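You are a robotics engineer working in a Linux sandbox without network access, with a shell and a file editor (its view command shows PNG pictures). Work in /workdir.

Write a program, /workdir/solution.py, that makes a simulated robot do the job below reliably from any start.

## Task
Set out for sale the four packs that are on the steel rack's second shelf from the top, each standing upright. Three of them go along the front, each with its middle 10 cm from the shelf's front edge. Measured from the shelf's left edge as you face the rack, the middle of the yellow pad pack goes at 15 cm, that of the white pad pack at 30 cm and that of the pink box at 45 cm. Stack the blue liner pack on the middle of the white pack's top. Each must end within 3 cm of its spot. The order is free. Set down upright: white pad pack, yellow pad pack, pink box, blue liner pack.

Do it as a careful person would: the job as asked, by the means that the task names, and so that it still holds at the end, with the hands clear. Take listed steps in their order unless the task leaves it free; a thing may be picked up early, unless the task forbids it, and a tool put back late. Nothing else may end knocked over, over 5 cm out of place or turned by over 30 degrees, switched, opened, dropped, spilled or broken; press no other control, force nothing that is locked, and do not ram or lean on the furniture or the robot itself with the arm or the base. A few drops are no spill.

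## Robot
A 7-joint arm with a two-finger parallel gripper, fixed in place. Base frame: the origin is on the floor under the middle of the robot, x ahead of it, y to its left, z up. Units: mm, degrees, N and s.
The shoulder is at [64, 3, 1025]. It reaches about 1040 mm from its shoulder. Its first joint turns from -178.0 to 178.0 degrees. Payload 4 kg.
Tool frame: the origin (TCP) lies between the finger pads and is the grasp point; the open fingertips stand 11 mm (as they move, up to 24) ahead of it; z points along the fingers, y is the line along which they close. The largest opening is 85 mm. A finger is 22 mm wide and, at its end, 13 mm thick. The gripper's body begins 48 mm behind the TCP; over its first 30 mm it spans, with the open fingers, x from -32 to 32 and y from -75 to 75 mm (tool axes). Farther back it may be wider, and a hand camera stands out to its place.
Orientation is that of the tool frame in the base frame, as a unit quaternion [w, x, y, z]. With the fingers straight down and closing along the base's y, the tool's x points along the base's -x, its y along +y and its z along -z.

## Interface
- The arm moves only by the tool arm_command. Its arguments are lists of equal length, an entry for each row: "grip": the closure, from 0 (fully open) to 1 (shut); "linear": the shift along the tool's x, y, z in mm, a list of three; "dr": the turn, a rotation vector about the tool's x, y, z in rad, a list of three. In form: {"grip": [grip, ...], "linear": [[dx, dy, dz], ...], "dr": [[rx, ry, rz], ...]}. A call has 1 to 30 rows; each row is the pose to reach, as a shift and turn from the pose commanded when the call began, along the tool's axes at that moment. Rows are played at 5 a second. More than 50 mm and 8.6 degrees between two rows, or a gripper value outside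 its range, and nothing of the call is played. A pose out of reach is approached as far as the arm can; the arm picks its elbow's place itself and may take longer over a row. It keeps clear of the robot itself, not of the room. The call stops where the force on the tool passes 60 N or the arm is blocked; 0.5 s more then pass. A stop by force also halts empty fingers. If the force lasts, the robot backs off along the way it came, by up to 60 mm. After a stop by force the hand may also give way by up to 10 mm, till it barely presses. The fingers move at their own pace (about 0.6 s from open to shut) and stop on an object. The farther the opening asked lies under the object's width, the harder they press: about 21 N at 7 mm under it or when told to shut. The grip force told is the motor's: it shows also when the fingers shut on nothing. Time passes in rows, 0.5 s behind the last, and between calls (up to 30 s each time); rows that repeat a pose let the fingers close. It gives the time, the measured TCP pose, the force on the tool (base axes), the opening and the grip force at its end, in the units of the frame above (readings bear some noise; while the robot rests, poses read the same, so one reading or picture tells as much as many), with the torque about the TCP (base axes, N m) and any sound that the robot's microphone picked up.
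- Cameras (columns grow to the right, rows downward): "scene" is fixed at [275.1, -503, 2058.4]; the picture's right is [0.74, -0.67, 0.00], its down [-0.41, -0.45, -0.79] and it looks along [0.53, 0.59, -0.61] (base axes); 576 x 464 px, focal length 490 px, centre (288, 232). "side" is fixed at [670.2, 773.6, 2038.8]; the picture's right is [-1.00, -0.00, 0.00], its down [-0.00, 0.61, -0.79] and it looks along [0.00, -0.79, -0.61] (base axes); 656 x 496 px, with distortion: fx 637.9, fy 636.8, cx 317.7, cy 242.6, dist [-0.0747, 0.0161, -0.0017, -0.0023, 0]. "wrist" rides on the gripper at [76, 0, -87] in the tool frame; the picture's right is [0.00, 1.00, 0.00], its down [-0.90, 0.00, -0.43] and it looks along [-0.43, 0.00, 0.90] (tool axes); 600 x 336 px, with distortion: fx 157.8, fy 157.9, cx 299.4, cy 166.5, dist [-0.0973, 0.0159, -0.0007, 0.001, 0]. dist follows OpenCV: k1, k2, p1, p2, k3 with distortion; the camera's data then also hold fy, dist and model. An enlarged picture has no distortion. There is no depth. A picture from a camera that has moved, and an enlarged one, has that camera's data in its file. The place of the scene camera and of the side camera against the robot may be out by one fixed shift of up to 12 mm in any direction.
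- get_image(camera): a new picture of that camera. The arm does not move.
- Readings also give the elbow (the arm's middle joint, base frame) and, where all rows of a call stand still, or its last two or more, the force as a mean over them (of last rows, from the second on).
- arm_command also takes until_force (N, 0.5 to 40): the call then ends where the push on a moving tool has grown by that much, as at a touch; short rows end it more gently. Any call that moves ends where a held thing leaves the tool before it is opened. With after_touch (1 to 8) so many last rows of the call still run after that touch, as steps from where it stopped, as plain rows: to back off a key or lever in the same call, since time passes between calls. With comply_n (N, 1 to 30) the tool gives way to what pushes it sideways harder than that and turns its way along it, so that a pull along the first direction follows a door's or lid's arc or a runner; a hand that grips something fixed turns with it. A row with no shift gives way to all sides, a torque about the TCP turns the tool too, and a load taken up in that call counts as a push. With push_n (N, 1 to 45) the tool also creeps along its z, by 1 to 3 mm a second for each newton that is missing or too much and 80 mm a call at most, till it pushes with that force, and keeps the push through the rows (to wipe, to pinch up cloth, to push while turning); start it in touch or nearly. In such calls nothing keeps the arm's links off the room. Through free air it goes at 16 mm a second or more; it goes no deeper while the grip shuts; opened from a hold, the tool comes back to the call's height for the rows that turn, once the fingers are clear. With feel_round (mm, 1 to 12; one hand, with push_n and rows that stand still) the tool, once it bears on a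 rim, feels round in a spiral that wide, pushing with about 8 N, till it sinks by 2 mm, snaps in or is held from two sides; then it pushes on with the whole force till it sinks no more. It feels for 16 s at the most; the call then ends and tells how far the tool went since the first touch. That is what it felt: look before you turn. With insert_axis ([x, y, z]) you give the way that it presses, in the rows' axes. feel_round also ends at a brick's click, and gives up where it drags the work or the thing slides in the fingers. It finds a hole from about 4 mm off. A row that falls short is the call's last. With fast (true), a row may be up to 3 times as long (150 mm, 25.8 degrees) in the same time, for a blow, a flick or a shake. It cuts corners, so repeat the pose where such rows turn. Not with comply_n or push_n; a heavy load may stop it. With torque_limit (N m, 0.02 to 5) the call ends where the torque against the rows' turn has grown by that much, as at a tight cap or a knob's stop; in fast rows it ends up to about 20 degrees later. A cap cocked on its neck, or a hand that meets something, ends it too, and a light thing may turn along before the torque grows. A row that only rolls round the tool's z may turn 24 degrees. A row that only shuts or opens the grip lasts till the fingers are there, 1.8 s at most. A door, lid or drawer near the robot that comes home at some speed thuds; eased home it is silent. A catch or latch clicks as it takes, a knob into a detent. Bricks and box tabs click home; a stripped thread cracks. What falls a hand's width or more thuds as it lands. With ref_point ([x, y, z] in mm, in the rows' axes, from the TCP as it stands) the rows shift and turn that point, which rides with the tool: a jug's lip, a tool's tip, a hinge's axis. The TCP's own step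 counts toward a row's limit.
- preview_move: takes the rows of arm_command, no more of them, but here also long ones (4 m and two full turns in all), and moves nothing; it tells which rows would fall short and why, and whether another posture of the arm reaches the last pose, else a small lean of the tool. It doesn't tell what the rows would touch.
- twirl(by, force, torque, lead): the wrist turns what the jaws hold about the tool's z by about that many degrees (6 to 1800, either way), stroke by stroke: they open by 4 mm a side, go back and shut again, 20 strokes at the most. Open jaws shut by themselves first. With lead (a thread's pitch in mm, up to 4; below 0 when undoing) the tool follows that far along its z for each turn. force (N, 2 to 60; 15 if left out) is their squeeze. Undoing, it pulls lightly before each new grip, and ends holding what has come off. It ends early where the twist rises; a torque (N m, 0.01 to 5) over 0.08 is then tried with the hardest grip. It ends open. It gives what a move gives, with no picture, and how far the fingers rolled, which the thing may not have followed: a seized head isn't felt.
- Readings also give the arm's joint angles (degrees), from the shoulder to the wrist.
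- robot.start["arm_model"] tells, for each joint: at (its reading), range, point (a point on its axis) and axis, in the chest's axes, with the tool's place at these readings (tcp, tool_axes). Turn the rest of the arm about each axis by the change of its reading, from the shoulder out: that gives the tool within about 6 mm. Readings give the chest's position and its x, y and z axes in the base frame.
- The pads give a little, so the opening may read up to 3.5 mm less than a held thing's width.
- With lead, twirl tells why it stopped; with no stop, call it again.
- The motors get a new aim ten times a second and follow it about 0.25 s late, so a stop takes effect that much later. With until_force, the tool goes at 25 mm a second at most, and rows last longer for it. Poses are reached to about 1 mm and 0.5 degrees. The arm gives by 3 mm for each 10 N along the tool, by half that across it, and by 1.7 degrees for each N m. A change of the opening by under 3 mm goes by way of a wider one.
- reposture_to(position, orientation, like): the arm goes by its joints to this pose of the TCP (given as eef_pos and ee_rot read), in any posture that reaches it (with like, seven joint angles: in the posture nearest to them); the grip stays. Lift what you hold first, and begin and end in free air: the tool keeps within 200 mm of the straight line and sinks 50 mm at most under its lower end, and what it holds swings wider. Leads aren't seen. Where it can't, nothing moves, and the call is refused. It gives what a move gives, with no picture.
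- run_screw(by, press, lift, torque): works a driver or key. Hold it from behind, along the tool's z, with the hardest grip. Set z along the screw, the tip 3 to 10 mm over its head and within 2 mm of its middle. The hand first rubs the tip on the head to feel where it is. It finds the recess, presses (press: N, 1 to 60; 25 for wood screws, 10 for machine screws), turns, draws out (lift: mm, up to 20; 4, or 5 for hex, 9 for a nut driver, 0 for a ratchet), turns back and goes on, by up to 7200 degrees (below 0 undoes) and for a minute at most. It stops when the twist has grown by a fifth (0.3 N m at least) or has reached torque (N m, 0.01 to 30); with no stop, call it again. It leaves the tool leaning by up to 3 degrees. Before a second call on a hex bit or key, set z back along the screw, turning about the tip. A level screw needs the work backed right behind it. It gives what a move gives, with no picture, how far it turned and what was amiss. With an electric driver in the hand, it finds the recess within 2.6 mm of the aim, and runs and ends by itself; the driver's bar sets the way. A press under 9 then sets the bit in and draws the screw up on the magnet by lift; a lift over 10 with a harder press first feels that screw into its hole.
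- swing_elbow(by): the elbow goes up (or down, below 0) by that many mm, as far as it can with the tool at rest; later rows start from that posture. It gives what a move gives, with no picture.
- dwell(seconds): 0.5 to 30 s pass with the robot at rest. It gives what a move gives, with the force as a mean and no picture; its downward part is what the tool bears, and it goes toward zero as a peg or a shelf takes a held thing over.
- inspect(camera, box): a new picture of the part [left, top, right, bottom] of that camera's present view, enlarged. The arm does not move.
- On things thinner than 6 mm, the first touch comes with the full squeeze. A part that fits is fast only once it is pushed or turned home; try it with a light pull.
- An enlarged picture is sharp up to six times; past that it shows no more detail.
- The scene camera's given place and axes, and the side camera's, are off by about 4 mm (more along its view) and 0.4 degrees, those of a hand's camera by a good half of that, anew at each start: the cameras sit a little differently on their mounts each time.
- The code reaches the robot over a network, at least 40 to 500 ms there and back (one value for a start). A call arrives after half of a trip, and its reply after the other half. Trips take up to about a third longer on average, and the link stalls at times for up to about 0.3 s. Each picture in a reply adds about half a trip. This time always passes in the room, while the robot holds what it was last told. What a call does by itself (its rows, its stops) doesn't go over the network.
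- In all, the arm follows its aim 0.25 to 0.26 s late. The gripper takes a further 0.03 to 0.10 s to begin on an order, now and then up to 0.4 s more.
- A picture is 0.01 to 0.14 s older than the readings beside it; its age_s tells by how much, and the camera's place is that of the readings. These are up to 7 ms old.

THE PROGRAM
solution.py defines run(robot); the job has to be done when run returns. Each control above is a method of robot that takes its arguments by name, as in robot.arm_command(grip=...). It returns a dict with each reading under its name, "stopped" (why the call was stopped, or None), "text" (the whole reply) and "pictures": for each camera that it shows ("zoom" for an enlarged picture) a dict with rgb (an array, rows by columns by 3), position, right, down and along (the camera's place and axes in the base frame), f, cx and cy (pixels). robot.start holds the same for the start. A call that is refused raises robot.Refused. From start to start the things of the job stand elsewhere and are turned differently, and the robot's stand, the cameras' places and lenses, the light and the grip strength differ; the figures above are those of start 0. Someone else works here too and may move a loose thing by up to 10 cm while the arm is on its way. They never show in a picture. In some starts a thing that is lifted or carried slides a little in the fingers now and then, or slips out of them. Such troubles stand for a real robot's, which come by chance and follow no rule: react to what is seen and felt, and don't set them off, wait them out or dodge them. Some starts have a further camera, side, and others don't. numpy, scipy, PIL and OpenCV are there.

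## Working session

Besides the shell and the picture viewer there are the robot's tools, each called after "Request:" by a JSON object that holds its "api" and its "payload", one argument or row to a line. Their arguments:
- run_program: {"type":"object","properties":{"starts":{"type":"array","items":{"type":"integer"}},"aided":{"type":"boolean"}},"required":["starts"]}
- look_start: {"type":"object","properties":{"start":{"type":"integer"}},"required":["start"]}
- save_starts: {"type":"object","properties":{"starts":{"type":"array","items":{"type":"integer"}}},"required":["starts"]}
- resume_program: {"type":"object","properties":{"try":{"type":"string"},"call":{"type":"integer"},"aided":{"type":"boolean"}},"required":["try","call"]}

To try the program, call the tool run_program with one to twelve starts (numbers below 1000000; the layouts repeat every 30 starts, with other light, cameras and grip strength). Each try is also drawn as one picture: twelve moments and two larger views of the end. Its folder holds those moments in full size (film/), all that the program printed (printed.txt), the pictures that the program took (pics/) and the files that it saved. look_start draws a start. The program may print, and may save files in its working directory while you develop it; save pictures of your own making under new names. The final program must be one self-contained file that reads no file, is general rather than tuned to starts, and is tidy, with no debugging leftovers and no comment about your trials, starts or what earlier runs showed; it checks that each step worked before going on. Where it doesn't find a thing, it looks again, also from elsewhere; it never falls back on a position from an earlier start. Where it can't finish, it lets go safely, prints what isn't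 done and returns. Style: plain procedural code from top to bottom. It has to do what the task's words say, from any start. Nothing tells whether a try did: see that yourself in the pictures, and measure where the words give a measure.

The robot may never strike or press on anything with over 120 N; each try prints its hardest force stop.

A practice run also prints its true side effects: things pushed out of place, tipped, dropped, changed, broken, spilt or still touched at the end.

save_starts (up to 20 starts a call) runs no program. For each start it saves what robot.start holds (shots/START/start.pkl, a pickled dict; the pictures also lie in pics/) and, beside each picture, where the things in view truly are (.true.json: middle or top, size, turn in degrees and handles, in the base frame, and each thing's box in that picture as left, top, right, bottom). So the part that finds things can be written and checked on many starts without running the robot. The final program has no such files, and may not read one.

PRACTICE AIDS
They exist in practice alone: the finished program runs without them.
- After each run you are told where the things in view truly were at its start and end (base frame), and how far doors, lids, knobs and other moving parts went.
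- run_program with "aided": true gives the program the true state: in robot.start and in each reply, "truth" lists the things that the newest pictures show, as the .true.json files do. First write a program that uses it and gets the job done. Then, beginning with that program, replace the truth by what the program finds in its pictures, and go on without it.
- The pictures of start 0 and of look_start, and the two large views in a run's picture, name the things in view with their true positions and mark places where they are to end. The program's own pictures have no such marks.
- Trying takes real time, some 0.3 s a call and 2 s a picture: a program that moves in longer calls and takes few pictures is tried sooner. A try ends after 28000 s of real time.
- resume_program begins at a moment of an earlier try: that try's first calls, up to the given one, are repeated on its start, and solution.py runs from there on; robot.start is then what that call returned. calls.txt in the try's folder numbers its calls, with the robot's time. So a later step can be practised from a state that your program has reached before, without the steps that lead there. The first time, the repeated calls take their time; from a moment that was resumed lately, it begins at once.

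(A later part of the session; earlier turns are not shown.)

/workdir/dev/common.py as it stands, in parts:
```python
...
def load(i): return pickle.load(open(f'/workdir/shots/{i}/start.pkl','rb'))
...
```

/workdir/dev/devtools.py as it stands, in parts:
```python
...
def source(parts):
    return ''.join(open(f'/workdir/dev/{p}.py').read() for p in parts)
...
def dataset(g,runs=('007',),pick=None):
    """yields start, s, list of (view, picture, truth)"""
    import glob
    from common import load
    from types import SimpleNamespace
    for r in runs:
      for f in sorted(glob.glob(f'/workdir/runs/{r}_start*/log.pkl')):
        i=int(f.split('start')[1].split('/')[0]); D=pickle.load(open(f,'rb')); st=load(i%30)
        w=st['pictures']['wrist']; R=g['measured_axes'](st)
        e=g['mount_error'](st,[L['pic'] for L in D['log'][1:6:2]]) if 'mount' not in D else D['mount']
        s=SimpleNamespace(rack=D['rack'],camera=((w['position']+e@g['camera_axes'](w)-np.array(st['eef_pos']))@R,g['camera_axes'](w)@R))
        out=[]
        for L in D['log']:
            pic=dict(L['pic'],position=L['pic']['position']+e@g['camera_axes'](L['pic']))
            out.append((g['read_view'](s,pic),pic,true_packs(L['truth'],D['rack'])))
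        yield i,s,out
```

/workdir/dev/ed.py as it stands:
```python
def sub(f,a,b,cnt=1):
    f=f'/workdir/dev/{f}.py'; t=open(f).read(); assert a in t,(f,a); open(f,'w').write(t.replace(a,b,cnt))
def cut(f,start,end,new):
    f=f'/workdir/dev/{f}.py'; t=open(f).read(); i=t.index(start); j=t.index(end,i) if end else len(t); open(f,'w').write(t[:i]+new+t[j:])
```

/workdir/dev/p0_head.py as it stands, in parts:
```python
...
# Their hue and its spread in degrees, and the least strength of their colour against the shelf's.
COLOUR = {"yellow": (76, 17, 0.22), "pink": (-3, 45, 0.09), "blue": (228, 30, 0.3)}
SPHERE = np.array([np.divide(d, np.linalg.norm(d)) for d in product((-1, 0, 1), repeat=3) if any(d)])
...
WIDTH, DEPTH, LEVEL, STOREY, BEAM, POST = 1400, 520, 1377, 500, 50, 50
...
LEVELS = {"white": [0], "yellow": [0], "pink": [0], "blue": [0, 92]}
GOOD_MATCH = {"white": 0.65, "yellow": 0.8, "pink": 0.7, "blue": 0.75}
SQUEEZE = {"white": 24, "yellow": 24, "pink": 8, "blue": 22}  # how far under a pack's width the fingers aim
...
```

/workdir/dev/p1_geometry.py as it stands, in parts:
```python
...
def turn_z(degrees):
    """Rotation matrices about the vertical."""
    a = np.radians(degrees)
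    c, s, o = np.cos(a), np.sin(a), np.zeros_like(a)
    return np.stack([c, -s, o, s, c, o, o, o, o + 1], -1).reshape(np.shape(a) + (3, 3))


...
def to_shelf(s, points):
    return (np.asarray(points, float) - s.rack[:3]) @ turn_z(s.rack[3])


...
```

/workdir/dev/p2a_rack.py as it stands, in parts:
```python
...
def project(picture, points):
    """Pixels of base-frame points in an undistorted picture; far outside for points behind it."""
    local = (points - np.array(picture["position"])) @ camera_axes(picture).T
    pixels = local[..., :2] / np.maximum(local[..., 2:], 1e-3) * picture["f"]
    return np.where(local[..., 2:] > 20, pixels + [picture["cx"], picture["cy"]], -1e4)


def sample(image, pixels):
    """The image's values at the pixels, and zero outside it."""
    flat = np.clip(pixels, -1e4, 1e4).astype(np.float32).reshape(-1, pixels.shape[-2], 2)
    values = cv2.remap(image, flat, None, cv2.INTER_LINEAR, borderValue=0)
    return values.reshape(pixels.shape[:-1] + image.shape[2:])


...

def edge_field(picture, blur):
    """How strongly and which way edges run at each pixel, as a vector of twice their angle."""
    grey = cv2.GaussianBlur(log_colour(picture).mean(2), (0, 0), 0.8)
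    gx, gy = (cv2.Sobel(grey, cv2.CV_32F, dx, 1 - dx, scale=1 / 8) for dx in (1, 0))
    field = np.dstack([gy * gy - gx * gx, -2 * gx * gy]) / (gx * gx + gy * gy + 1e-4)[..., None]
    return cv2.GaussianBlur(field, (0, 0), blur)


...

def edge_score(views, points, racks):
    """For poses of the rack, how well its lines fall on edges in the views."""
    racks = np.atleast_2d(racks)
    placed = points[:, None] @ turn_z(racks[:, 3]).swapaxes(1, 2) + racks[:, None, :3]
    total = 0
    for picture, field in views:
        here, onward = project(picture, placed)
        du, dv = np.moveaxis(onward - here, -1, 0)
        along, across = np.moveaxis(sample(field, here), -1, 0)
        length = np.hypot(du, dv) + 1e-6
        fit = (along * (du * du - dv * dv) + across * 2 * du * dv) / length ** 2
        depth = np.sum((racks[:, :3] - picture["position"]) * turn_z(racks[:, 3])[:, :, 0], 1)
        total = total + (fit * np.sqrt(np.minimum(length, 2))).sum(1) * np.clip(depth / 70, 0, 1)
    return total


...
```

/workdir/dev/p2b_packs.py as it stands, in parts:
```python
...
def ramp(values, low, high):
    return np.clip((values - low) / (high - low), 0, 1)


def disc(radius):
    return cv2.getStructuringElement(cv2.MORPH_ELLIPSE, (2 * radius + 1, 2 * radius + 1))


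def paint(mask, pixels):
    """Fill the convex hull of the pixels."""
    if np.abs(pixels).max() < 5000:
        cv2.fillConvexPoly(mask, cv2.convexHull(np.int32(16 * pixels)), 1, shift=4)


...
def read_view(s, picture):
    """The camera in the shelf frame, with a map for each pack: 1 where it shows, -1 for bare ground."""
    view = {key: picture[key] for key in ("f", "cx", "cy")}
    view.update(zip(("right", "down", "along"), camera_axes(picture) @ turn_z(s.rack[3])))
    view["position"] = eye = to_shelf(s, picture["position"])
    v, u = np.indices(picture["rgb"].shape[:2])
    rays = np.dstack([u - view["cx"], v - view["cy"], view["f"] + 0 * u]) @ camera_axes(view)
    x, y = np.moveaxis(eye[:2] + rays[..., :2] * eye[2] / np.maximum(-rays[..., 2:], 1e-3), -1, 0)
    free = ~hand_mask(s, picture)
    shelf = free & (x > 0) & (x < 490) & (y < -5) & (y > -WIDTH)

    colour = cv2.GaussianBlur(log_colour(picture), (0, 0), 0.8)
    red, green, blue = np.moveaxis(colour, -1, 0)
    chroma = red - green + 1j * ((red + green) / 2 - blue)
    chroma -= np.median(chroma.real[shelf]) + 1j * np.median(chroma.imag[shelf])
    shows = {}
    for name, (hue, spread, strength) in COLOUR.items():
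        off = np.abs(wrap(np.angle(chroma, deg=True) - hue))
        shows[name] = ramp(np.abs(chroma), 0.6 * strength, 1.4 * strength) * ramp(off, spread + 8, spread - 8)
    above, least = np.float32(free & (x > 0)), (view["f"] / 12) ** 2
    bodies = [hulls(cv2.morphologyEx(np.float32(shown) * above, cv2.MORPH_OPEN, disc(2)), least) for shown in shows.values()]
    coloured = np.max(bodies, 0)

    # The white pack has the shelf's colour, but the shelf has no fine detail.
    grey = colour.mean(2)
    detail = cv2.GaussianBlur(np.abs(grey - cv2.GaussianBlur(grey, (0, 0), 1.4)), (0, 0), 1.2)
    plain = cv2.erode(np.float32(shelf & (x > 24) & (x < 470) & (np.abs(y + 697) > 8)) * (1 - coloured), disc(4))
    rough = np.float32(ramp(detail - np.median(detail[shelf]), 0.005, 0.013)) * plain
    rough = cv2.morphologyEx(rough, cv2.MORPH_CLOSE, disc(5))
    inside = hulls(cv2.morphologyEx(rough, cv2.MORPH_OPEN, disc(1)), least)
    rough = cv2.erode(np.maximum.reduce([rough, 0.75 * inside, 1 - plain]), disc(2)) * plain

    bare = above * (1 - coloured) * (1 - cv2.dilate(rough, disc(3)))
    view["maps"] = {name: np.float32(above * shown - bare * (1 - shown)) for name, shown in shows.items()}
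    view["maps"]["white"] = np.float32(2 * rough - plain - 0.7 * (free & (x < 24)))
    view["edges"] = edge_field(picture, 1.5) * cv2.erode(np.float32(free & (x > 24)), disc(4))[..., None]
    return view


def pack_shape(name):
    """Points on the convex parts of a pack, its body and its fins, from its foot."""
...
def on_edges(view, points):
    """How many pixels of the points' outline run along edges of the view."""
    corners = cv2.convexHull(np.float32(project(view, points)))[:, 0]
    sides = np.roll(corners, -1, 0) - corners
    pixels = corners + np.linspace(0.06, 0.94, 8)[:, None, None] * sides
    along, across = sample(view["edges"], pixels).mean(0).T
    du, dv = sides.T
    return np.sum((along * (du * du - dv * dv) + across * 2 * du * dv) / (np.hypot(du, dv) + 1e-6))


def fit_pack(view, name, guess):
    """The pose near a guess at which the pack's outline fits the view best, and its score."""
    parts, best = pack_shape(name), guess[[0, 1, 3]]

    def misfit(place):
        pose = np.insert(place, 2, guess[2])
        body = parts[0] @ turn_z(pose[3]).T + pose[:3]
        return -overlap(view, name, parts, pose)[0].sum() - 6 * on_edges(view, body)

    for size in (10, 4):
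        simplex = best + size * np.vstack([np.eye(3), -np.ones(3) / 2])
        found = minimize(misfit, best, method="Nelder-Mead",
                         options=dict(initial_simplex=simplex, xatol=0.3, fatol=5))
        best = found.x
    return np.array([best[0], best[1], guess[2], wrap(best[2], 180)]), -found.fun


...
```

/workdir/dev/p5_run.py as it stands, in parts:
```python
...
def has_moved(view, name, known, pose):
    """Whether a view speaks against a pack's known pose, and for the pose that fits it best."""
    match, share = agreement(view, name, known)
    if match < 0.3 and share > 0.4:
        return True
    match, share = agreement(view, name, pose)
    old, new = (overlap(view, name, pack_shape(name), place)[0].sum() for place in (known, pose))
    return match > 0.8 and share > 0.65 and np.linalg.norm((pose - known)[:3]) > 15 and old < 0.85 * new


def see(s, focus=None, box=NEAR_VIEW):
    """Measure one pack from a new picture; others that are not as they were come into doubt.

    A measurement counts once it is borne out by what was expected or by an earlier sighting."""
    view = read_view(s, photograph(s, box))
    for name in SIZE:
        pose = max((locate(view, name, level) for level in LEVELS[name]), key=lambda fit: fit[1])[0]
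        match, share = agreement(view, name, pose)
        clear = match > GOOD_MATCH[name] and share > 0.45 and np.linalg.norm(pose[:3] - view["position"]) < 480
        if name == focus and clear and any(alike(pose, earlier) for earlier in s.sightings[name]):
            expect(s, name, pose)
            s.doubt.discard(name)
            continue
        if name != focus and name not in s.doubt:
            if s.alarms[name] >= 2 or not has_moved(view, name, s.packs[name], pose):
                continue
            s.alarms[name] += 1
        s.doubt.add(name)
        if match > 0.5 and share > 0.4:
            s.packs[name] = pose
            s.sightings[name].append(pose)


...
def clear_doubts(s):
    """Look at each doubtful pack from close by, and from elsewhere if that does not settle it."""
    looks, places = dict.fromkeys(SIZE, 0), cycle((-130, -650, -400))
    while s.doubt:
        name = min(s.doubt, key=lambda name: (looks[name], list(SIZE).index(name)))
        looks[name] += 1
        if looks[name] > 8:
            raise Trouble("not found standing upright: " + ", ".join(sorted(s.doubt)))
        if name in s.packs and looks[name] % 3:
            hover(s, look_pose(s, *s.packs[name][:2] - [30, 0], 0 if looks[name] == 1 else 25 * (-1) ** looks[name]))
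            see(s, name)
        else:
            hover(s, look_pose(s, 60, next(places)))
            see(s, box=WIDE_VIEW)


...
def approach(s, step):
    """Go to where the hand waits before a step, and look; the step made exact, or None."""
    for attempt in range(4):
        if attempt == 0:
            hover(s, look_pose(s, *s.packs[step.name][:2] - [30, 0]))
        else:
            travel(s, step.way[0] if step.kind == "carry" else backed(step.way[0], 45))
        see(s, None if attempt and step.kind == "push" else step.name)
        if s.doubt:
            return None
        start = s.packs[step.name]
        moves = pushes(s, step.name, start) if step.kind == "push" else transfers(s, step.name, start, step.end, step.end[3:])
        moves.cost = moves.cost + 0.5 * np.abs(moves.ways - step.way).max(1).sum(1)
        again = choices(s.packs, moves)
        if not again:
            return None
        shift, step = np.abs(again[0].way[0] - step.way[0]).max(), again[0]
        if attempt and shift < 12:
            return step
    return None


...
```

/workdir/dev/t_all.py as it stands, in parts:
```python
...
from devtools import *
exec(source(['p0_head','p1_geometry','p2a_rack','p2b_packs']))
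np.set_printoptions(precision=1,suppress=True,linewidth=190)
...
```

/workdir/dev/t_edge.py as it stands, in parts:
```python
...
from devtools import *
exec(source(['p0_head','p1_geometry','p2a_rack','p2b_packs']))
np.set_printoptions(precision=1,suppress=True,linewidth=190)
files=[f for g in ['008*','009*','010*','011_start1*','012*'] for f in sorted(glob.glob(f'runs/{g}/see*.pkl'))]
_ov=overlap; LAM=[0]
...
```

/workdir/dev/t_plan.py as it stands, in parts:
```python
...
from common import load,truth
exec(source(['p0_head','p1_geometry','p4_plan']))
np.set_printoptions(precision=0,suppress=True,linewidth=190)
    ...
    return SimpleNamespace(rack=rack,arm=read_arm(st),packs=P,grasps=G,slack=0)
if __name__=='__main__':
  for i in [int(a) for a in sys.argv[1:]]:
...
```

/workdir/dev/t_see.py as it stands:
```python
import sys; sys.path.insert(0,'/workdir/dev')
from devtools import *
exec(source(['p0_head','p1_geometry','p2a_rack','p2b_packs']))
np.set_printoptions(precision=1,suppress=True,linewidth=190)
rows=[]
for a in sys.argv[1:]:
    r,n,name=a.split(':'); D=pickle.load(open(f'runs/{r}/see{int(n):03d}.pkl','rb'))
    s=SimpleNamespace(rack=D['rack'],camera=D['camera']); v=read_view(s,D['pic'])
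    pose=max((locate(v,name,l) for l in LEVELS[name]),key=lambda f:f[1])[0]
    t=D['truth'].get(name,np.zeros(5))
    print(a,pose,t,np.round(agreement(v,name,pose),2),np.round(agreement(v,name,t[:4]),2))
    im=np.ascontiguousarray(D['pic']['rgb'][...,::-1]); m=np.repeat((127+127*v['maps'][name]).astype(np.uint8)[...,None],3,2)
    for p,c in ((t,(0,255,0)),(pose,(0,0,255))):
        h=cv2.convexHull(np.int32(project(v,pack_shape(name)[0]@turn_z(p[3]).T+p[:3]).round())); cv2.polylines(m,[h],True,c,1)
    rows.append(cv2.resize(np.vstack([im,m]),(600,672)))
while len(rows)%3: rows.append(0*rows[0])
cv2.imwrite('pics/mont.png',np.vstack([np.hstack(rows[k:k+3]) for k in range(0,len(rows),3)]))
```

View /workdir/pics/mont.png

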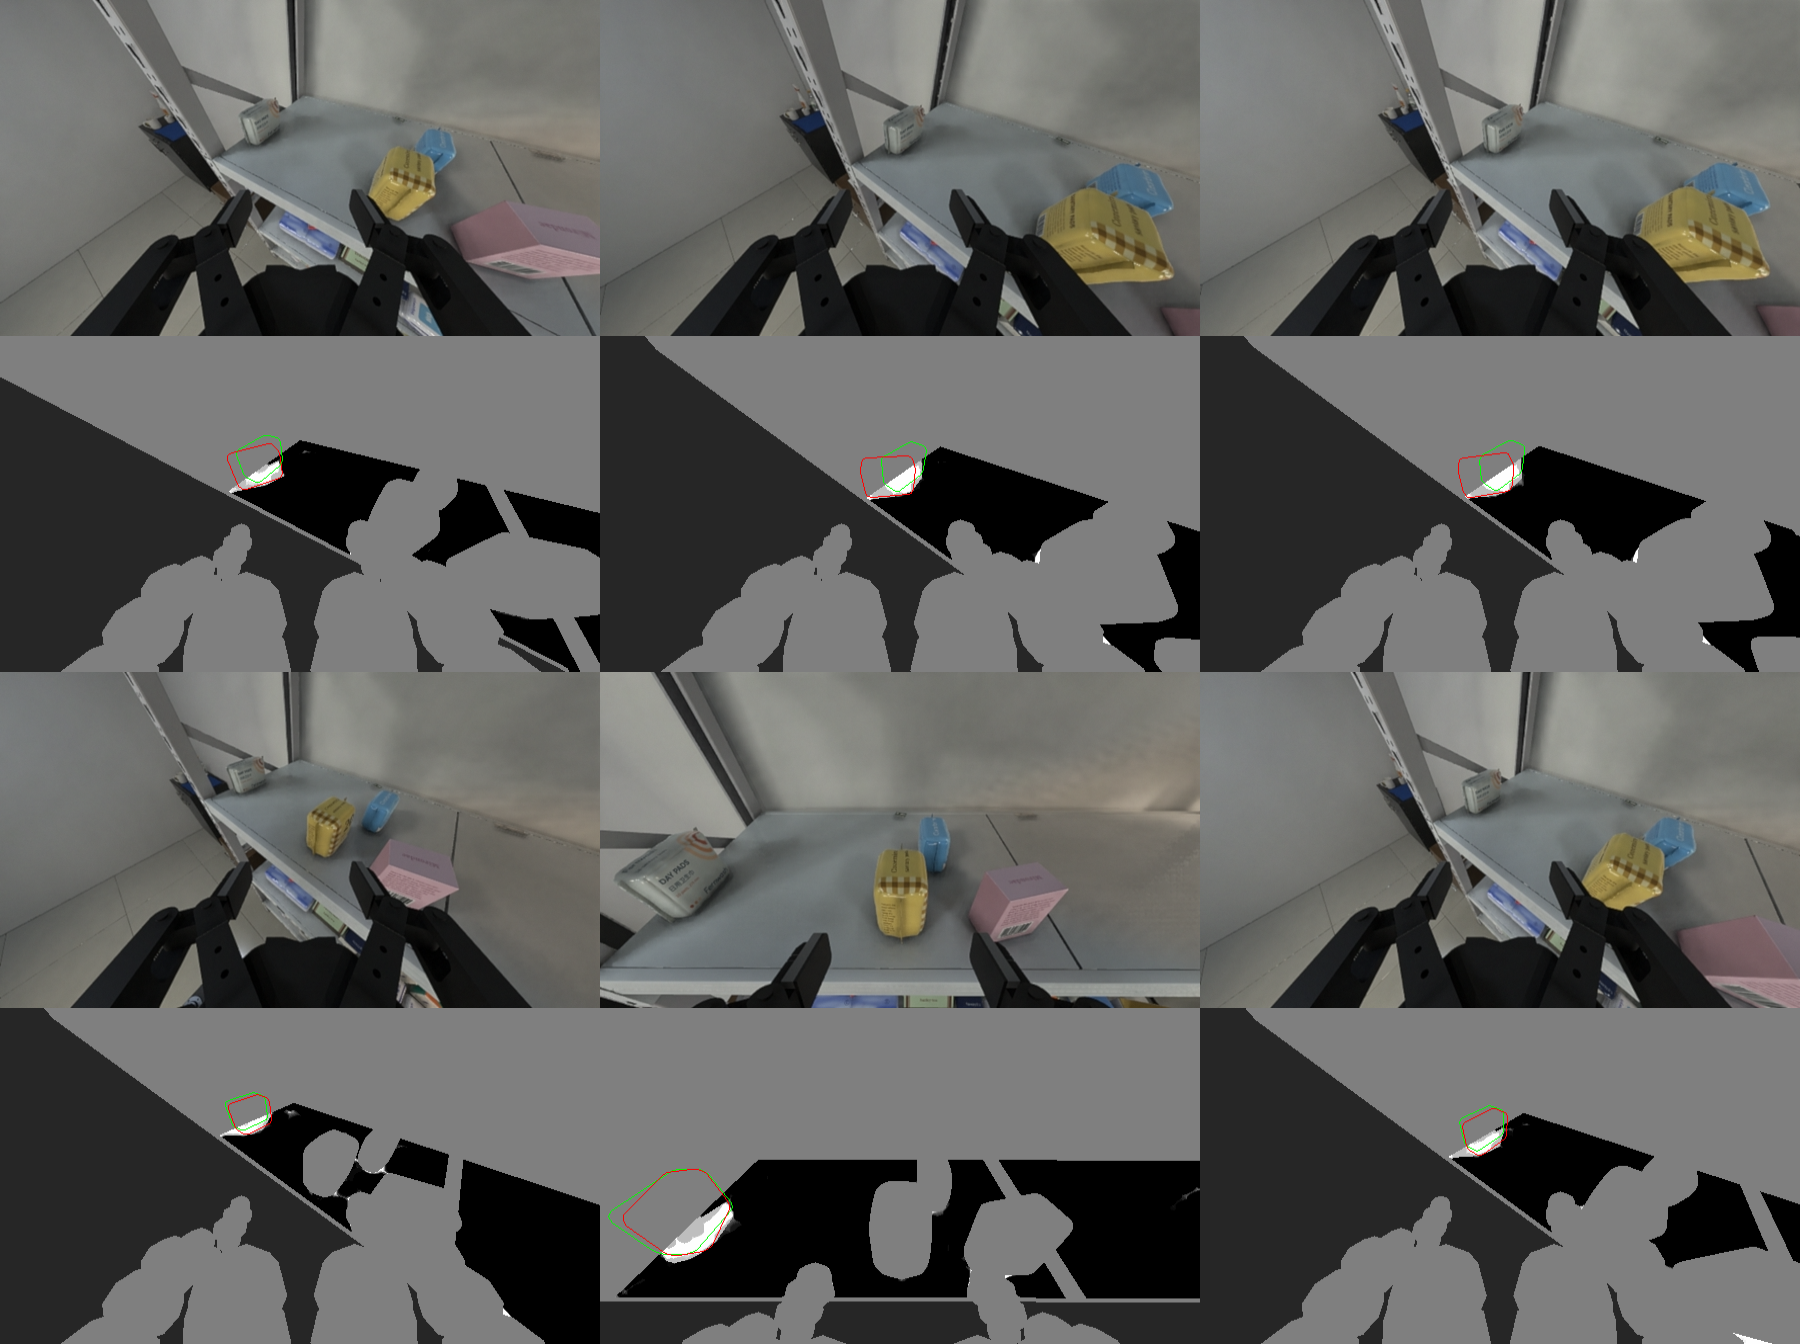

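```bash
cd /workdir; sed -i 's/"blue": (228, 30, 0.3)/"blue": (228, 30, 0.18)/' dev/p0_head.py; cat > /tmp/e.py <<'E'
import sys; sys.path.insert(0,'/workdir/dev')
from ed import *
sub('p2b_packs','''def paint(''','''def blurred(image, mask, sigma):
    """An image blurred within a mask, with nothing taken in from outside it."""
    total, weight = (cv2.GaussianBlur(values, (0, 0), sigma) for values in (image * mask, mask))
    return total / np.maximum(weight, 1e-3)


def paint(''')
cut('p2b_packs','    grey = colour.mean(2)','    rough = np.float32(ramp','''    plain = np.float32(shelf & (x > 24) & (x < 470) & (np.abs(y + 697) > 8))
    plain, grey = cv2.erode(plain * (1 - coloured), disc(4)), colour.mean(2)
    detail = blurred(np.abs(grey - blurred(grey, plain, 1.4)), plain, 1.2)
''')
sub('p2b_packs','np.median(detail[shelf])','np.median(detail[plain > 0])')
sub('p2b_packs','(y < -5) & (y > -WIDTH)','(y < -2) & (y > -WIDTH)')
E
python /tmp/e.py; python dev/t_see.py 013_start14:5:white 013_start14:6:white 012_start14:14:white 012_start14:20:white 011_start19:13:white 013_start4:23:blue; (python dev/t_all.py white '01[0123]*' >/tmp/o1 & python dev/t_all.py blue '010*' '012*' '013*' '011_start1*' >/tmp/o2; wait); cat /tmp/o1 /tmp/o2
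```

```text
013_start14:5:white [124.2 -71.7   0.  -29.5] [169. -50.   0.   0.   0.] [0.9 0.4] [0.8 0.3]
013_start14:6:white [101.2 -51.5   0.  -46.3] [169. -50.   0.   0.   0.] [0.9 0.4] [0.9 0.4]
012_start14:14:white [130.  -51.7   0.  -41.6] [169. -50.   0.   0.   0.] [0.8 0.5] [0.9 0.5]
012_start14:20:white [156.5 -51.1   0.    1.2] [169. -50.   0.   0.   0.] [0.9 0.6] [0.9 0.6]
011_start19:13:white [110.1 -71.2   0.   -1.3] [109. -70.   0.   0.   0.] [0.9 1. ] [0.9 1. ]
013_start4:23:blue [ 236.7 -527.2    0.     6.6] [ 239. -526.    0.    7.    0.] [1. 1.] [1. 1.]
010_start3:031:white [-2.3  3.8  2.   9.3] 1.0 0.59
010_start3:043:white [-30.3  23.4   0.   76.8] 0.86 0.76
010_start3:046:white [-32.5  26.1   0.   82.6] 0.87 0.75
011_start12:006:white [-7.1  1.   0.   2.9] 0.98 1.04
011_start12:010:white [-13.9  -0.7   0.    4.7] 0.98 1.04
011_start12:028:white [-9.5  0.   1.   1.7] 0.96 0.92
011_start12:037:white [-8.8 -0.   1.   1.2] 0.87 0.56
011_start19:006:white [-13.1  -5.3   0.    6.4] 0.99 0.87
011_start19:010:white [-14.2  -4.6   0.    5.1] 0.99 0.86
011_start19:011:white [-13.   -0.5   0.   -0.3] 0.99 1.04
011_start19:012:white [-15.   -1.8   0.    2.1] 0.97 0.95
012_start13:027:white [-12.4  -0.1   1.    3.6] 0.94 0.93
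012_start13:035:white [-7.2  1.9  1.   1.6] 0.94 0.93
012_start13:044:white [-33.7  27.1   3.   85.8] 0.95 0.72
012_start14:016:white [-8.3 -1.   0.   5.5] 0.95 0.59
012_start14:019:white [-12.5  -0.4   0.    0. ] 0.95 0.56
012_start14:020:white [-12.5  -1.1   0.    1.2] 0.94 0.57
012_start14:023:white [-7.5  1.5  1.   3.1] 0.93 0.67
012_start6:016:white [-7.  -0.8  0.   1. ] 0.94 1.04
012_start6:025:white [-9.1 -1.7  1.   2. ] 0.93 0.95
012_start6:034:white [-8.9 -2.3  3.  -2.6] 0.85 0.55
012_start6:038:white [-9.9 -1.1  3.   2.2] 0.99 0.59
012_start7:006:white [-5.7 -7.4  0.   8.2] 1.0 1.01
012_start7:010:white [-3.4 -4.6  0.   7.3] 1.0 1.01
013_start16:019:white [-7.6 -0.8  1.   1.3] 0.94 0.95
013_start4:019:white [-8.2 -1.9  1.   2.6] 0.93 0.93
('white', 'high') 104 mean [-2.8  0.4  4.4 96.1 92.2] sd [ 7.   4.7 13.5  4.1 16.8] max [33.7 27.1 85.8] min [81.7 50.6]
('white', 'low') 86 mean [ 1.9 -0.6  1.  87.3 94.2] sd [1.4 1.7 1.3 6.1 8.4] max [4.6 3.8 4.2] min [64.2 79.6]
010_start3:032:blue [-7.5  0.9  3.   3.2] 0.94 1.01
010_start3:047:blue [-8.9 -0.3  0.   4.8] 0.93 0.97
013_start11:031:blue [-10.9   0.9   2.   -1.2] 0.82 0.99
013_start8:023:blue [-197.7   -7.1   92.   -44.4] 0.0 0.0
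013_start9:030:blue [-7.1  1.2  2.  -2.5] 0.91 0.99
('blue', 'high') 72 mean [ -2.4   0.1   0.6  94.6 102.1] sd [1.7 1.6 1.5 3.3 3.5] max [8.9 3.2 4.8] min [84.6 83.2]
('blue', 'low') 54 mean [-6.  -0.1 -0.3 88.9 99.6] sd [26.4  1.9  6.2 13.3 13.7] max [197.7   7.1  44.4] min [0. 0.]
```

View /workdir/pics/mont.png

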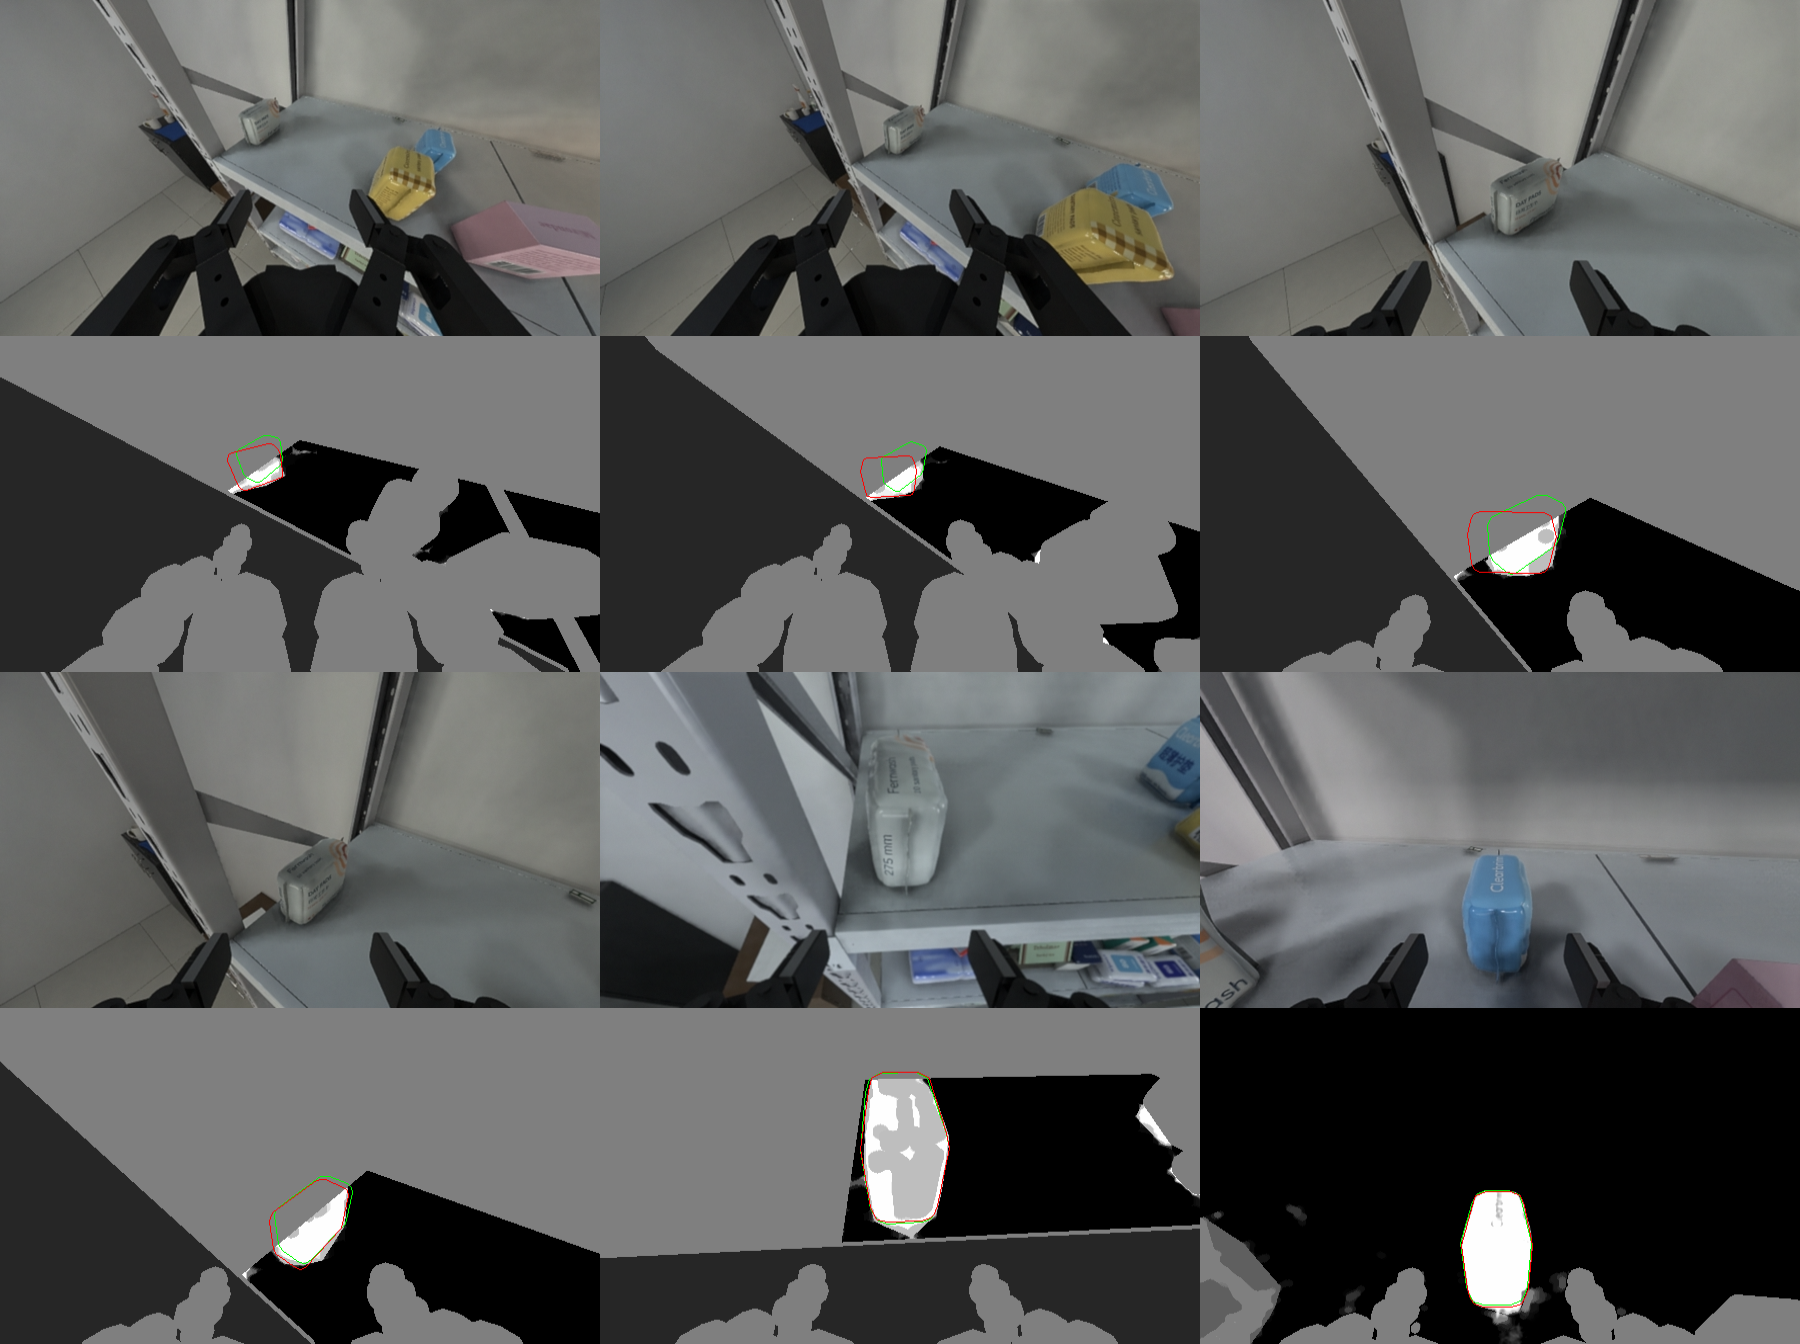

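```bash
cd /workdir; cat > dev/t_feat.py <<'E'
import sys,glob; sys.path.insert(0,'/workdir/dev')
from devtools import *
src=source(['p0_head','p1_geometry','p2a_rack','p2b_packs']).replace("    return view\n","    view.update(plain=plain,grey=grey,chroma=chroma,detail=detail)\n    return view\n")
exec(src)
np.set_printoptions(precision=3,suppress=True,linewidth=190)
files=[f for g in ['010*','011_start1*','012*','013*'] for f in sorted(glob.glob(f'runs/{g}/see*.pkl'))]
R={}
for f in files:
    D=pickle.load(open(f,'rb'))
    if 'white' not in D['truth'] or (D['focus']!='white' and 'start14' not in f): continue
    t=D['truth']['white']; s=SimpleNamespace(rack=D['rack'],camera=D['camera']); v=read_view(s,D['pic'])
    m=np.zeros(v['grey'].shape,np.float32); paint(m,project(v,pack_shape('white')[0]@turn_z(t[3]).T+t[:3]))
    ins=(cv2.erode(m,disc(3))*v['plain'])>0; ring=((cv2.dilate(m,disc(12))-cv2.dilate(m,disc(3)))*v['plain'])>0
    if ins.sum()<200: continue
    dark=ring&(v['grey']<np.percentile(v['grey'][ring],25))
    c=v['chroma']; R.setdefault(f.split('/')[1],[]).append([np.median(x[k]) for x in (c.real,c.imag,v['grey']-np.median(v['grey'][v['plain']>0])) for k in (ins,ring,dark)]+[c.real[ring].std(),c.imag[ring].std()])
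print('rg: in ring dark | yb: in ring dark | grey in ring dark | sd')
for k,v in R.items(): print(k.ljust(12),np.mean(v,0))
E
python dev/t_feat.py
```

```text
rg: in ring dark | yb: in ring dark | grey in ring dark | sd
010_start10  [-0.003 -0.    -0.     0.015  0.001  0.001  0.149 -0.098 -0.219  0.009  0.012]
010_start3   [-0.002  0.001  0.006  0.019 -0.001  0.015  0.146 -0.14  -0.385  0.007  0.014]
011_start12  [ 0.013 -0.002  0.001  0.032 -0.003  0.001  0.197 -0.115 -0.285  0.007  0.011]
011_start19  [ 0.003  0.001  0.001  0.016  0.003  0.     0.217 -0.112 -0.275  0.006  0.008]
012_start13  [ 0.005  0.001  0.004  0.027  0.004  0.011  0.192 -0.125 -0.272  0.008  0.013]
012_start14  [-0.011 -0.026 -0.02   0.024 -0.024 -0.012 -0.199 -0.162 -0.346  0.009  0.015]
012_start5   [-0.001  0.002  0.006  0.016  0.002  0.013  0.084 -0.18  -0.373  0.011  0.022]
012_start6   [-0.005 -0.002 -0.002  0.012 -0.002  0.001  0.235 -0.11  -0.308  0.006  0.009]
012_start7   [-0.003  0.001  0.     0.01  -0.    -0.     0.14  -0.12  -0.345  0.008  0.009]
013_start0   [ 0.012  0.003  0.008  0.044  0.009  0.02   0.225 -0.11  -0.284  0.009  0.014]
013_start1   [ 0.011  0.003  0.005  0.044  0.008  0.014  0.159 -0.115 -0.33   0.007  0.013]
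013_start11  [ 0.003  0.001  0.001  0.027  0.004  0.006  0.131 -0.11  -0.301  0.006  0.009]
013_start14  [-0.025 -0.043 -0.037  0.006 -0.045 -0.034 -0.177 -0.118 -0.31   0.008  0.013]
013_start15  [-0.004 -0.001 -0.001  0.01   0.     0.003  0.146 -0.076 -0.208  0.007  0.008]
013_start16  [-0.005 -0.003 -0.     0.015 -0.002  0.004  0.166 -0.118 -0.266  0.008  0.01 ]
013_start17  [ 0.006  0.001  0.002  0.03   0.002  0.006  0.169 -0.131 -0.294  0.006  0.01 ]
013_start18  [-0.006 -0.003 -0.002  0.005 -0.004 -0.007  0.056 -0.116 -0.285  0.007  0.011]
013_start2   [-0.005 -0.002 -0.002  0.013 -0.002  0.002  0.177 -0.099 -0.231  0.006  0.008]
013_start4   [ 0.005 -0.001  0.002  0.024 -0.002  0.008  0.194 -0.112 -0.337  0.006  0.011]
013_start8   [ 0.006  0.005  0.007  0.029  0.009  0.013  0.167 -0.106 -0.302  0.008  0.013]
013_start9   [ 0.004  0.004  0.006  0.027  0.009  0.013  0.178 -0.099 -0.282  0.008  0.011]
```

```bash
cd /workdir; cat > dev/t_var.py <<'E'
import sys,glob; sys.path.insert(0,'/workdir/dev')
from devtools import *
np.set_printoptions(precision=1,suppress=True,linewidth=190)
base=source(['p0_head','p1_geometry','p2a_rack','p2b_packs'])
files=[f for g in ['010_start3','011_start1*','012*','013_start14','013_start1','013_start8','013_start4'] for f in sorted(glob.glob(f'runs/{g}/see*.pkl'))]
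DS=[]
for f in files:
    D=pickle.load(open(f,'rb'))
    if 'white' not in D['truth'] or (D['focus']!='white' and 'start14' not in f): continue
    if np.linalg.norm(D['truth']['white'][:3]-to_shelf(SimpleNamespace(rack=D['rack']),D['pic']['position']) if 0 else 0)>480: continue
    if D['focus']!='white' and (D['tool'][1]<-260 or D['tool'][2]<0): continue
    DS.append((f,D))
def trial(tag,subs):
    src=base
    for a,b in subs: assert a in src,a; src=src.replace(a,b)
    g={}; exec(src,g); E={}
    for f,D in DS:
        t=D['truth']['white']; v=g['read_view'](g['SimpleNamespace'](rack=D['rack'],camera=D['camera']),D['pic'])
        if g['agreement'](v,'white',t[:4])[1]<0.3: continue
        p=g['locate'](v,'white',0)[0]; d=p-t[:4]; d[3]=g['wrap'](d[3],180); d[:3]=d[:3]@g['turn_z'](t[3])
        kind='stack' if D['truth'].get('blue',[0,0,0])[2]>50 else 'post' if t[1]>-85 else 'high' if D['tool'][2]>130 else 'low'
        E.setdefault(kind,[]).append([*d[[0,1,3]],100*g['agreement'](v,'white',p)[0]])
    print(tag,flush=True)
    for k,v in sorted(E.items()):
        v=np.array(v); print('   ',k,len(v),'rms',np.sqrt((v[:,:3]**2).mean(0)),'max',np.abs(v[:,:3]).max(0),'match',v[:,3].min().round(),flush=True)
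def edge(n,b,l): return [('edge_field(picture, 1.5) * cv2.erode',f'edge_field(picture, {b}, {n}) * cv2.erode'),('def edge_field(picture, blur)','def edge_field(picture, blur, n=1e-4)'),('gy * gy + 1e-4)','gy * gy + n)'),('- 6 * on_edges',f'- {l} * on_edges')]
def dark(k,sig,lo,hi): return [('    rough = cv2.morphologyEx(rough, cv2.MORPH_CLOSE',f'    rough *= np.float32(1 - {k} * ramp(blurred(grey, plain, {sig}) - grey, {lo}, {hi}))\n    rough = cv2.morphologyEx(rough, cv2.MORPH_CLOSE')]
if __name__=='__main__':
    for a in sys.argv[1:]: trial(a,eval(a))
E
(python dev/t_var.py '[]' 'edge(1e-3,1,12)' 'edge(1e-3,1,25)' 'edge(3e-3,1,40)' >/tmp/o1 & python dev/t_var.py 'dark(1,5,0,.03)' 'dark(1,8,0.02,.08)' 'dark(1,5,0,.03)+edge(1e-3,1,20)' 'dark(1,3,0,.01)+edge(1e-3,1,20)' > /tmp/o2; wait); cat /tmp/o1 /tmp/o2
```

```text
[]
    high 38 rms [5.1 2.  3.3] max [13.9  7.4  8.2] match 93.0
    low 43 rms [2.5 1.7 1.8] max [4.6 3.8 4.2] match 79.0
    post 22 rms [25.7  2.9 17.8] max [68.5  9.7 46.3] match 81.0
    stack 15 rms [15.2 11.6 36.7] max [33.7 27.1 85.8] match 85.0
edge(1e-3,1,12)
    high 38 rms [3.2 1.5 3.2] max [7.3 3.  6.6] match 94.0
    low 43 rms [2.8 1.9 2.2] max [8.8 4.3 3.9] match 77.0
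    post 22 rms [11.   3.3  9.5] max [46.5  7.7 34.2] match 86.0
    stack 15 rms [1.9 1.8 4. ] max [3.  3.1 6. ] match 89.0
edge(1e-3,1,25)
    high 38 rms [3.7 1.6 3.1] max [8.3 3.3 6.7] match 93.0
    low 43 rms [2.9 2.  2.4] max [9.9 4.3 4.5] match 75.0
    post 22 rms [13.3  4.  10. ] max [44.9 13.4 35.2] match 84.0
    stack 15 rms [ 8.2  7.8 22.6] max [30.5 29.3 86.3] match 87.0
edge(3e-3,1,40)
    high 38 rms [3.9 1.6 3.1] max [10.1  3.4  6.6] match 92.0
    low 43 rms [6.2 1.9 2.8] max [22.7  4.2  4.7] match 74.0
    post 22 rms [10.1  3.8  9.7] max [42.5 13.7 35.7] match 84.0
    stack 15 rms [2.5 2.1 4.4] max [3.5 3.7 6.4] match 87.0
dark(1,5,0,.03)
    high 38 rms [4.2 1.8 4.6] max [ 8.   7.8 13.1] match 58.0
    low 43 rms [5.2 2.2 2.6] max [18.9  5.3  6.1] match 47.0
    post 22 rms [7.1 3.7 9.5] max [15.9  8.3 18.9] match 59.0
    stack 15 rms [3.4 2.6 5.5] max [ 6.9  5.3 10.5] match 35.0
dark(1,8,0.02,.08)
    high 38 rms [5.2 1.5 4. ] max [9.7 3.2 9.1] match 62.0
    low 43 rms [8.  2.  2.6] max [19.   4.7  6. ] match 57.0
    post 22 rms [15.9  4.1 12.4] max [66.   8.1 45.1] match 63.0
    stack 15 rms [3.7 2.1 4.7] max [6.9 4.1 9.2] match 39.0
dark(1,5,0,.03)+edge(1e-3,1,20)
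    high 38 rms [4.3 1.3 3.4] max [9.7 2.5 7.2] match 55.0
    low 43 rms [6.4 2.2 2.6] max [20.8  4.6  4.4] match 47.0
    post 22 rms [15.   3.4 10.7] max [65.9 10.1 37.9] match 54.0
    stack 15 rms [2.7 2.7 5.1] max [ 3.8  6.8 11.5] match 24.0
dark(1,3,0,.01)+edge(1e-3,1,20)
    high 38 rms [4.  1.4 3.2] max [8.3 2.6 6.9] match 64.0
    low 43 rms [5.6 2.1 2.7] max [20.5  4.6  4.6] match 47.0
    post 22 rms [9.6 2.7 9.3] max [40.9  6.9 33.4] match 58.0
    stack 15 rms [2.5 1.9 4.6] max [3.6 2.9 6.7] match 45.0
```

```bash
cd /workdir; cat >> dev/t_var.py <<'E'
E
python - <<'E'
p='/workdir/dev/t_var.py'; t=open(p).read()
t=t.replace("if __name__","def late(k,sig,lo,hi): return [('np.float32(2 * rough - plain',f'np.float32(rough * (2 - {k} * ramp(blurred(grey, plain, {sig}) - grey, {lo}, {hi})) - plain')]\nif __name__")
open(p,'w').write(t)
E
(python dev/t_var.py 'edge(1e-3,1,8)' 'edge(6e-4,1.3,12)' 'edge(1e-3,1.5,16)' 'edge(2e-3,1.2,16)' >/tmp/o1 & python dev/t_var.py 'late(1,6,0,.06)+edge(1e-3,1,10)' 'late(1,12,0,.1)+edge(1e-3,1,10)' 'late(.6,6,0,.06)+edge(1e-3,1,10)' 'late(1,12,0.05,.15)+edge(1e-3,1,10)' > /tmp/o2; wait); cat /tmp/o1 /tmp/o2
```

```text
edge(1e-3,1,8)
    high 38 rms [2.8 1.5 3.1] max [7.1 3.4 7. ] match 95.0
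    low 43 rms [2.6 1.7 2. ] max [7.7 4.2 4. ] match 78.0
    post 22 rms [17.7  3.6 12.6] max [46.   9.4 34.2] match 86.0
    stack 15 rms [12.  10.4 31.1] max [32.  28.4 85.8] match 88.0
edge(6e-4,1.3,12)
    high 38 rms [3.9 1.4 3. ] max [14.3  2.9  6.9] match 91.0
    low 43 rms [2.8 1.9 2.1] max [7.7 4.2 4.1] match 77.0
    post 22 rms [11.   3.3  9.8] max [45.7  7.7 33.9] match 86.0
    stack 15 rms [3.  2.1 4. ] max [9.3 3.9 7.7] match 93.0
edge(1e-3,1.5,16)
    high 38 rms [3.  1.4 2.8] max [7.7 3.1 6.6] match 95.0
    low 43 rms [2.8 1.9 2.3] max [6.9 4.3 3.9] match 76.0
    post 22 rms [17.4  3.3 12.5] max [65.1  6.8 40.2] match 84.0
    stack 15 rms [1.9 2.7 5.3] max [ 3.6  7.1 13.1] match 94.0
edge(2e-3,1.2,16)
    high 38 rms [3.3 1.5 2.8] max [7.3 3.2 6.6] match 94.0
    low 43 rms [2.8 1.8 2.3] max [8.7 4.3 4.2] match 76.0
    post 22 rms [17.3  3.5 12.2] max [66.6  8.2 36.6] match 84.0
    stack 15 rms [2.1 1.8 4.1] max [3.6 3.2 5.7] match 91.0
late(1,6,0,.06)+edge(1e-3,1,10)
    high 38 rms [4.  1.6 3. ] max [8.2 3.3 6.6] match 87.0
    low 43 rms [3.5 1.9 2.4] max [9.9 4.4 4.5] match 64.0
    post 19 rms [5.  2.2 4. ] max [14.3  3.8  6.7] match 75.0
    stack 15 rms [2.9 2.  4.4] max [3.9 3.4 6.6] match 84.0
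late(1,12,0,.1)+edge(1e-3,1,10)
    high 38 rms [4.1 1.6 3. ] max [8.1 3.  6.6] match 89.0
    low 43 rms [4.3 2.  2.4] max [13.8  4.3  4.5] match 68.0
    post 19 rms [3.9 2.4 4.3] max [5.3 3.8 6.5] match 75.0
    stack 15 rms [3.  2.2 4.2] max [3.9 3.6 6.4] match 87.0
late(.6,6,0,.06)+edge(1e-3,1,10)
    high 38 rms [3.6 1.5 3.1] max [8.  2.9 6.9] match 93.0
    low 43 rms [3.1 1.9 2.2] max [8.9 4.3 4. ] match 72.0
    post 22 rms [12.8  2.5  9.9] max [42.5  7.1 35.5] match 83.0
    stack 15 rms [2.5 1.9 4.2] max [3.7 3.2 6.3] match 89.0
late(1,12,0.05,.15)+edge(1e-3,1,10)
    high 38 rms [4.  1.6 2.9] max [8.2 3.2 6.2] match 90.0
    low 43 rms [3.5 1.8 2.4] max [9.7 4.4 4.5] match 70.0
    post 19 rms [3.7 2.3 3.9] max [5.3 3.9 6.4] match 81.0
    stack 15 rms [2.9 2.2 4. ] max [4.  3.7 6. ] match 87.0
```

```bash
cd /workdir; cat > /tmp/e.py <<'E'
import sys; sys.path.insert(0,'/workdir/dev')
from ed import *
sub('p2a_rack','''def edge_field(picture, blur):
    """How strongly and which way edges run at each pixel, as a vector of twice their angle."""''','''def edge_field(picture, blur=1.5, faint=0.01):
    """How strongly and which way edges run at each pixel, as a vector of twice their angle."""''')
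sub('p2a_rack','gy * gy + 1e-4)','gy * gy + faint ** 2)')
sub('p2a_rack','edge_field(picture, 1.5)','edge_field(picture)',9)
sub('p2a_rack','''def edge_score(''','''def alignment(edges, sides):
    """How well short sides, in pixels, run along the edges sampled on them (-1 to 1), and their lengths."""
    (along, across), (du, dv) = np.moveaxis(edges, -1, 0), np.moveaxis(sides, -1, 0)
    length = np.hypot(du, dv) + 1e-6
    return (along * (du * du - dv * dv) + across * 2 * du * dv) / length ** 2, length


def edge_score(''')
cut('p2a_rack','        du, dv = np.moveaxis(onward - here','        depth =','''        fit, length = alignment(sample(field, here), onward - here)
''')
cut('p2b_packs','    along, across = sample(view["edges"]','def fit_pack','''    fit, length = alignment(sample(view["edges"], pixels).mean(0), sides)
    return fit @ np.minimum(length, 120)


''')
sub('p2b_packs','- 6 * on_edges','- 10 * on_edges')
cut('p2b_packs','    view["maps"]["white"] =','    return view','''    shadow = ramp(blurred(grey, plain, 12) - grey, 0.05, 0.15)
    view["maps"]["white"] = np.float32(rough * (2 - 0.75 * shadow) - plain - 0.7 * (free & (x < 24)))
    view["edges"] = edge_field(picture, 1, 0.03) * cv2.erode(np.float32(free & (x > 24)), disc(4))[..., None]
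''')
sub('p5_run','if match > 0.5 and share > 0.4:','if match > 0.5 and share > 0.2:')
sub('p5_run','looks[name] > 8','looks[name] > 11')
sub('p5_run','see(s, None if attempt and step.kind == "push" else step.name)','see(s, step.name)')
sub('p0_head','"white": 0.65','"white": 0.6')
E
python /tmp/e.py; (python dev/t_all.py white '01[0123]*' >/tmp/o1 & python dev/t_all.py blue,pink,yellow '012*' '013*' >/tmp/o2; wait); cat /tmp/o1 /tmp/o2
```

```text
010_start10:014:white [ 7.3 -0.2  0.  -0.8] 0.93 1.0
011_start19:010:white [-8.1 -3.9  0.   6.7] 1.0 0.82
012_start5:022:white [ 7.4  0.6  1.  -1.2] 0.96 1.01
012_start7:012:white [ 7.8 -0.3  0.  -0.1] 0.95 1.01
013_start18:017:white [ 7.6 -1.3  0.   0.5] 0.92 0.97
013_start18:024:white [ 1.5 -4.4  0.   2.1] 0.58 0.99
013_start18:027:white [ 1.5 -4.2  0.   1.8] 0.58 0.99
013_start4:006:white [ 8.2 -0.6  0.  -0.4] 0.99 1.03
013_start4:011:white [ 9.1 -0.9  0.  -0.5] 0.96 0.98
013_start9:011:white [ 8.4 -1.   0.  -0.6] 0.94 0.99
('white', 'high') 102 mean [ 3.4  0.3  2.4 95.6 89.3] sd [ 1.7  1.7  2.2  4.6 18. ] max [8.2 3.9 6.8] min [77.5 47.8]
('white', 'low') 86 mean [ 2.8 -1.1  1.6 82.7 90.4] sd [1.5 1.7 1.7 7.5 8.7] max [9.1 4.5 4.3] min [57.8 74.2]
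012_start6:030:blue [-9.7  1.3  3.  -1.9] 0.8 0.97
012_start6:037:blue [-10.8   1.4   3.   -0.7] 0.85 0.99
013_start11:031:blue [-11.1   1.    2.   -1. ] 0.81 1.0
013_start2:028:blue [-14.5   1.    0.   -2. ] 0.87 0.96
013_start2:034:blue [-13.3   1.3   0.   -2.1] 0.85 0.97
013_start4:030:blue [-9.2  0.4  3.  -1.4] 0.87 0.99
013_start9:030:blue [-10.2   1.8   2.   -3.5] 0.9 0.97
('yellow', 'high') 52 mean [ -0.3   0.4  -0.7  96.9 102.8] sd [1.1 1.3 0.9 1.  0.7] max [3.6 3.4 3.4] min [ 95.  101.5]
('pink', 'high') 70 mean [ -0.7  -0.1  -0.1  98.6 101.6] sd [1.3 1.2 0.6 1.6 3.1] max [4.3 3.5 1.3] min [90.9 89.1]
('blue', 'high') 56 mean [ -2.3   0.1   0.3  94.5 101.7] sd [3.  1.5 1.6 3.6 4. ] max [14.5  3.   3.6] min [84.6 83.6]
('yellow', 'low') 36 mean [ -0.8  -0.3  -1.   97.6 100.8] sd [1.  1.4 0.5 0.9 0.6] max [2.6 2.8 2.2] min [95.  99.9]
('blue', 'low') 36 mean [ -2.8  -0.4   0.7  91.1 101.4] sd [2.6 1.4 1.6 5.5 1. ] max [11.1  4.1  4.4] min [79.5 97. ]
('pink', 'low') 52 mean [ -1.5  -0.3  -0.3  99.5 101.9] sd [1.2 1.5 0.4 0.7 0.3] max [4.2 3.4 1.2] min [ 95.8 100.8]
```

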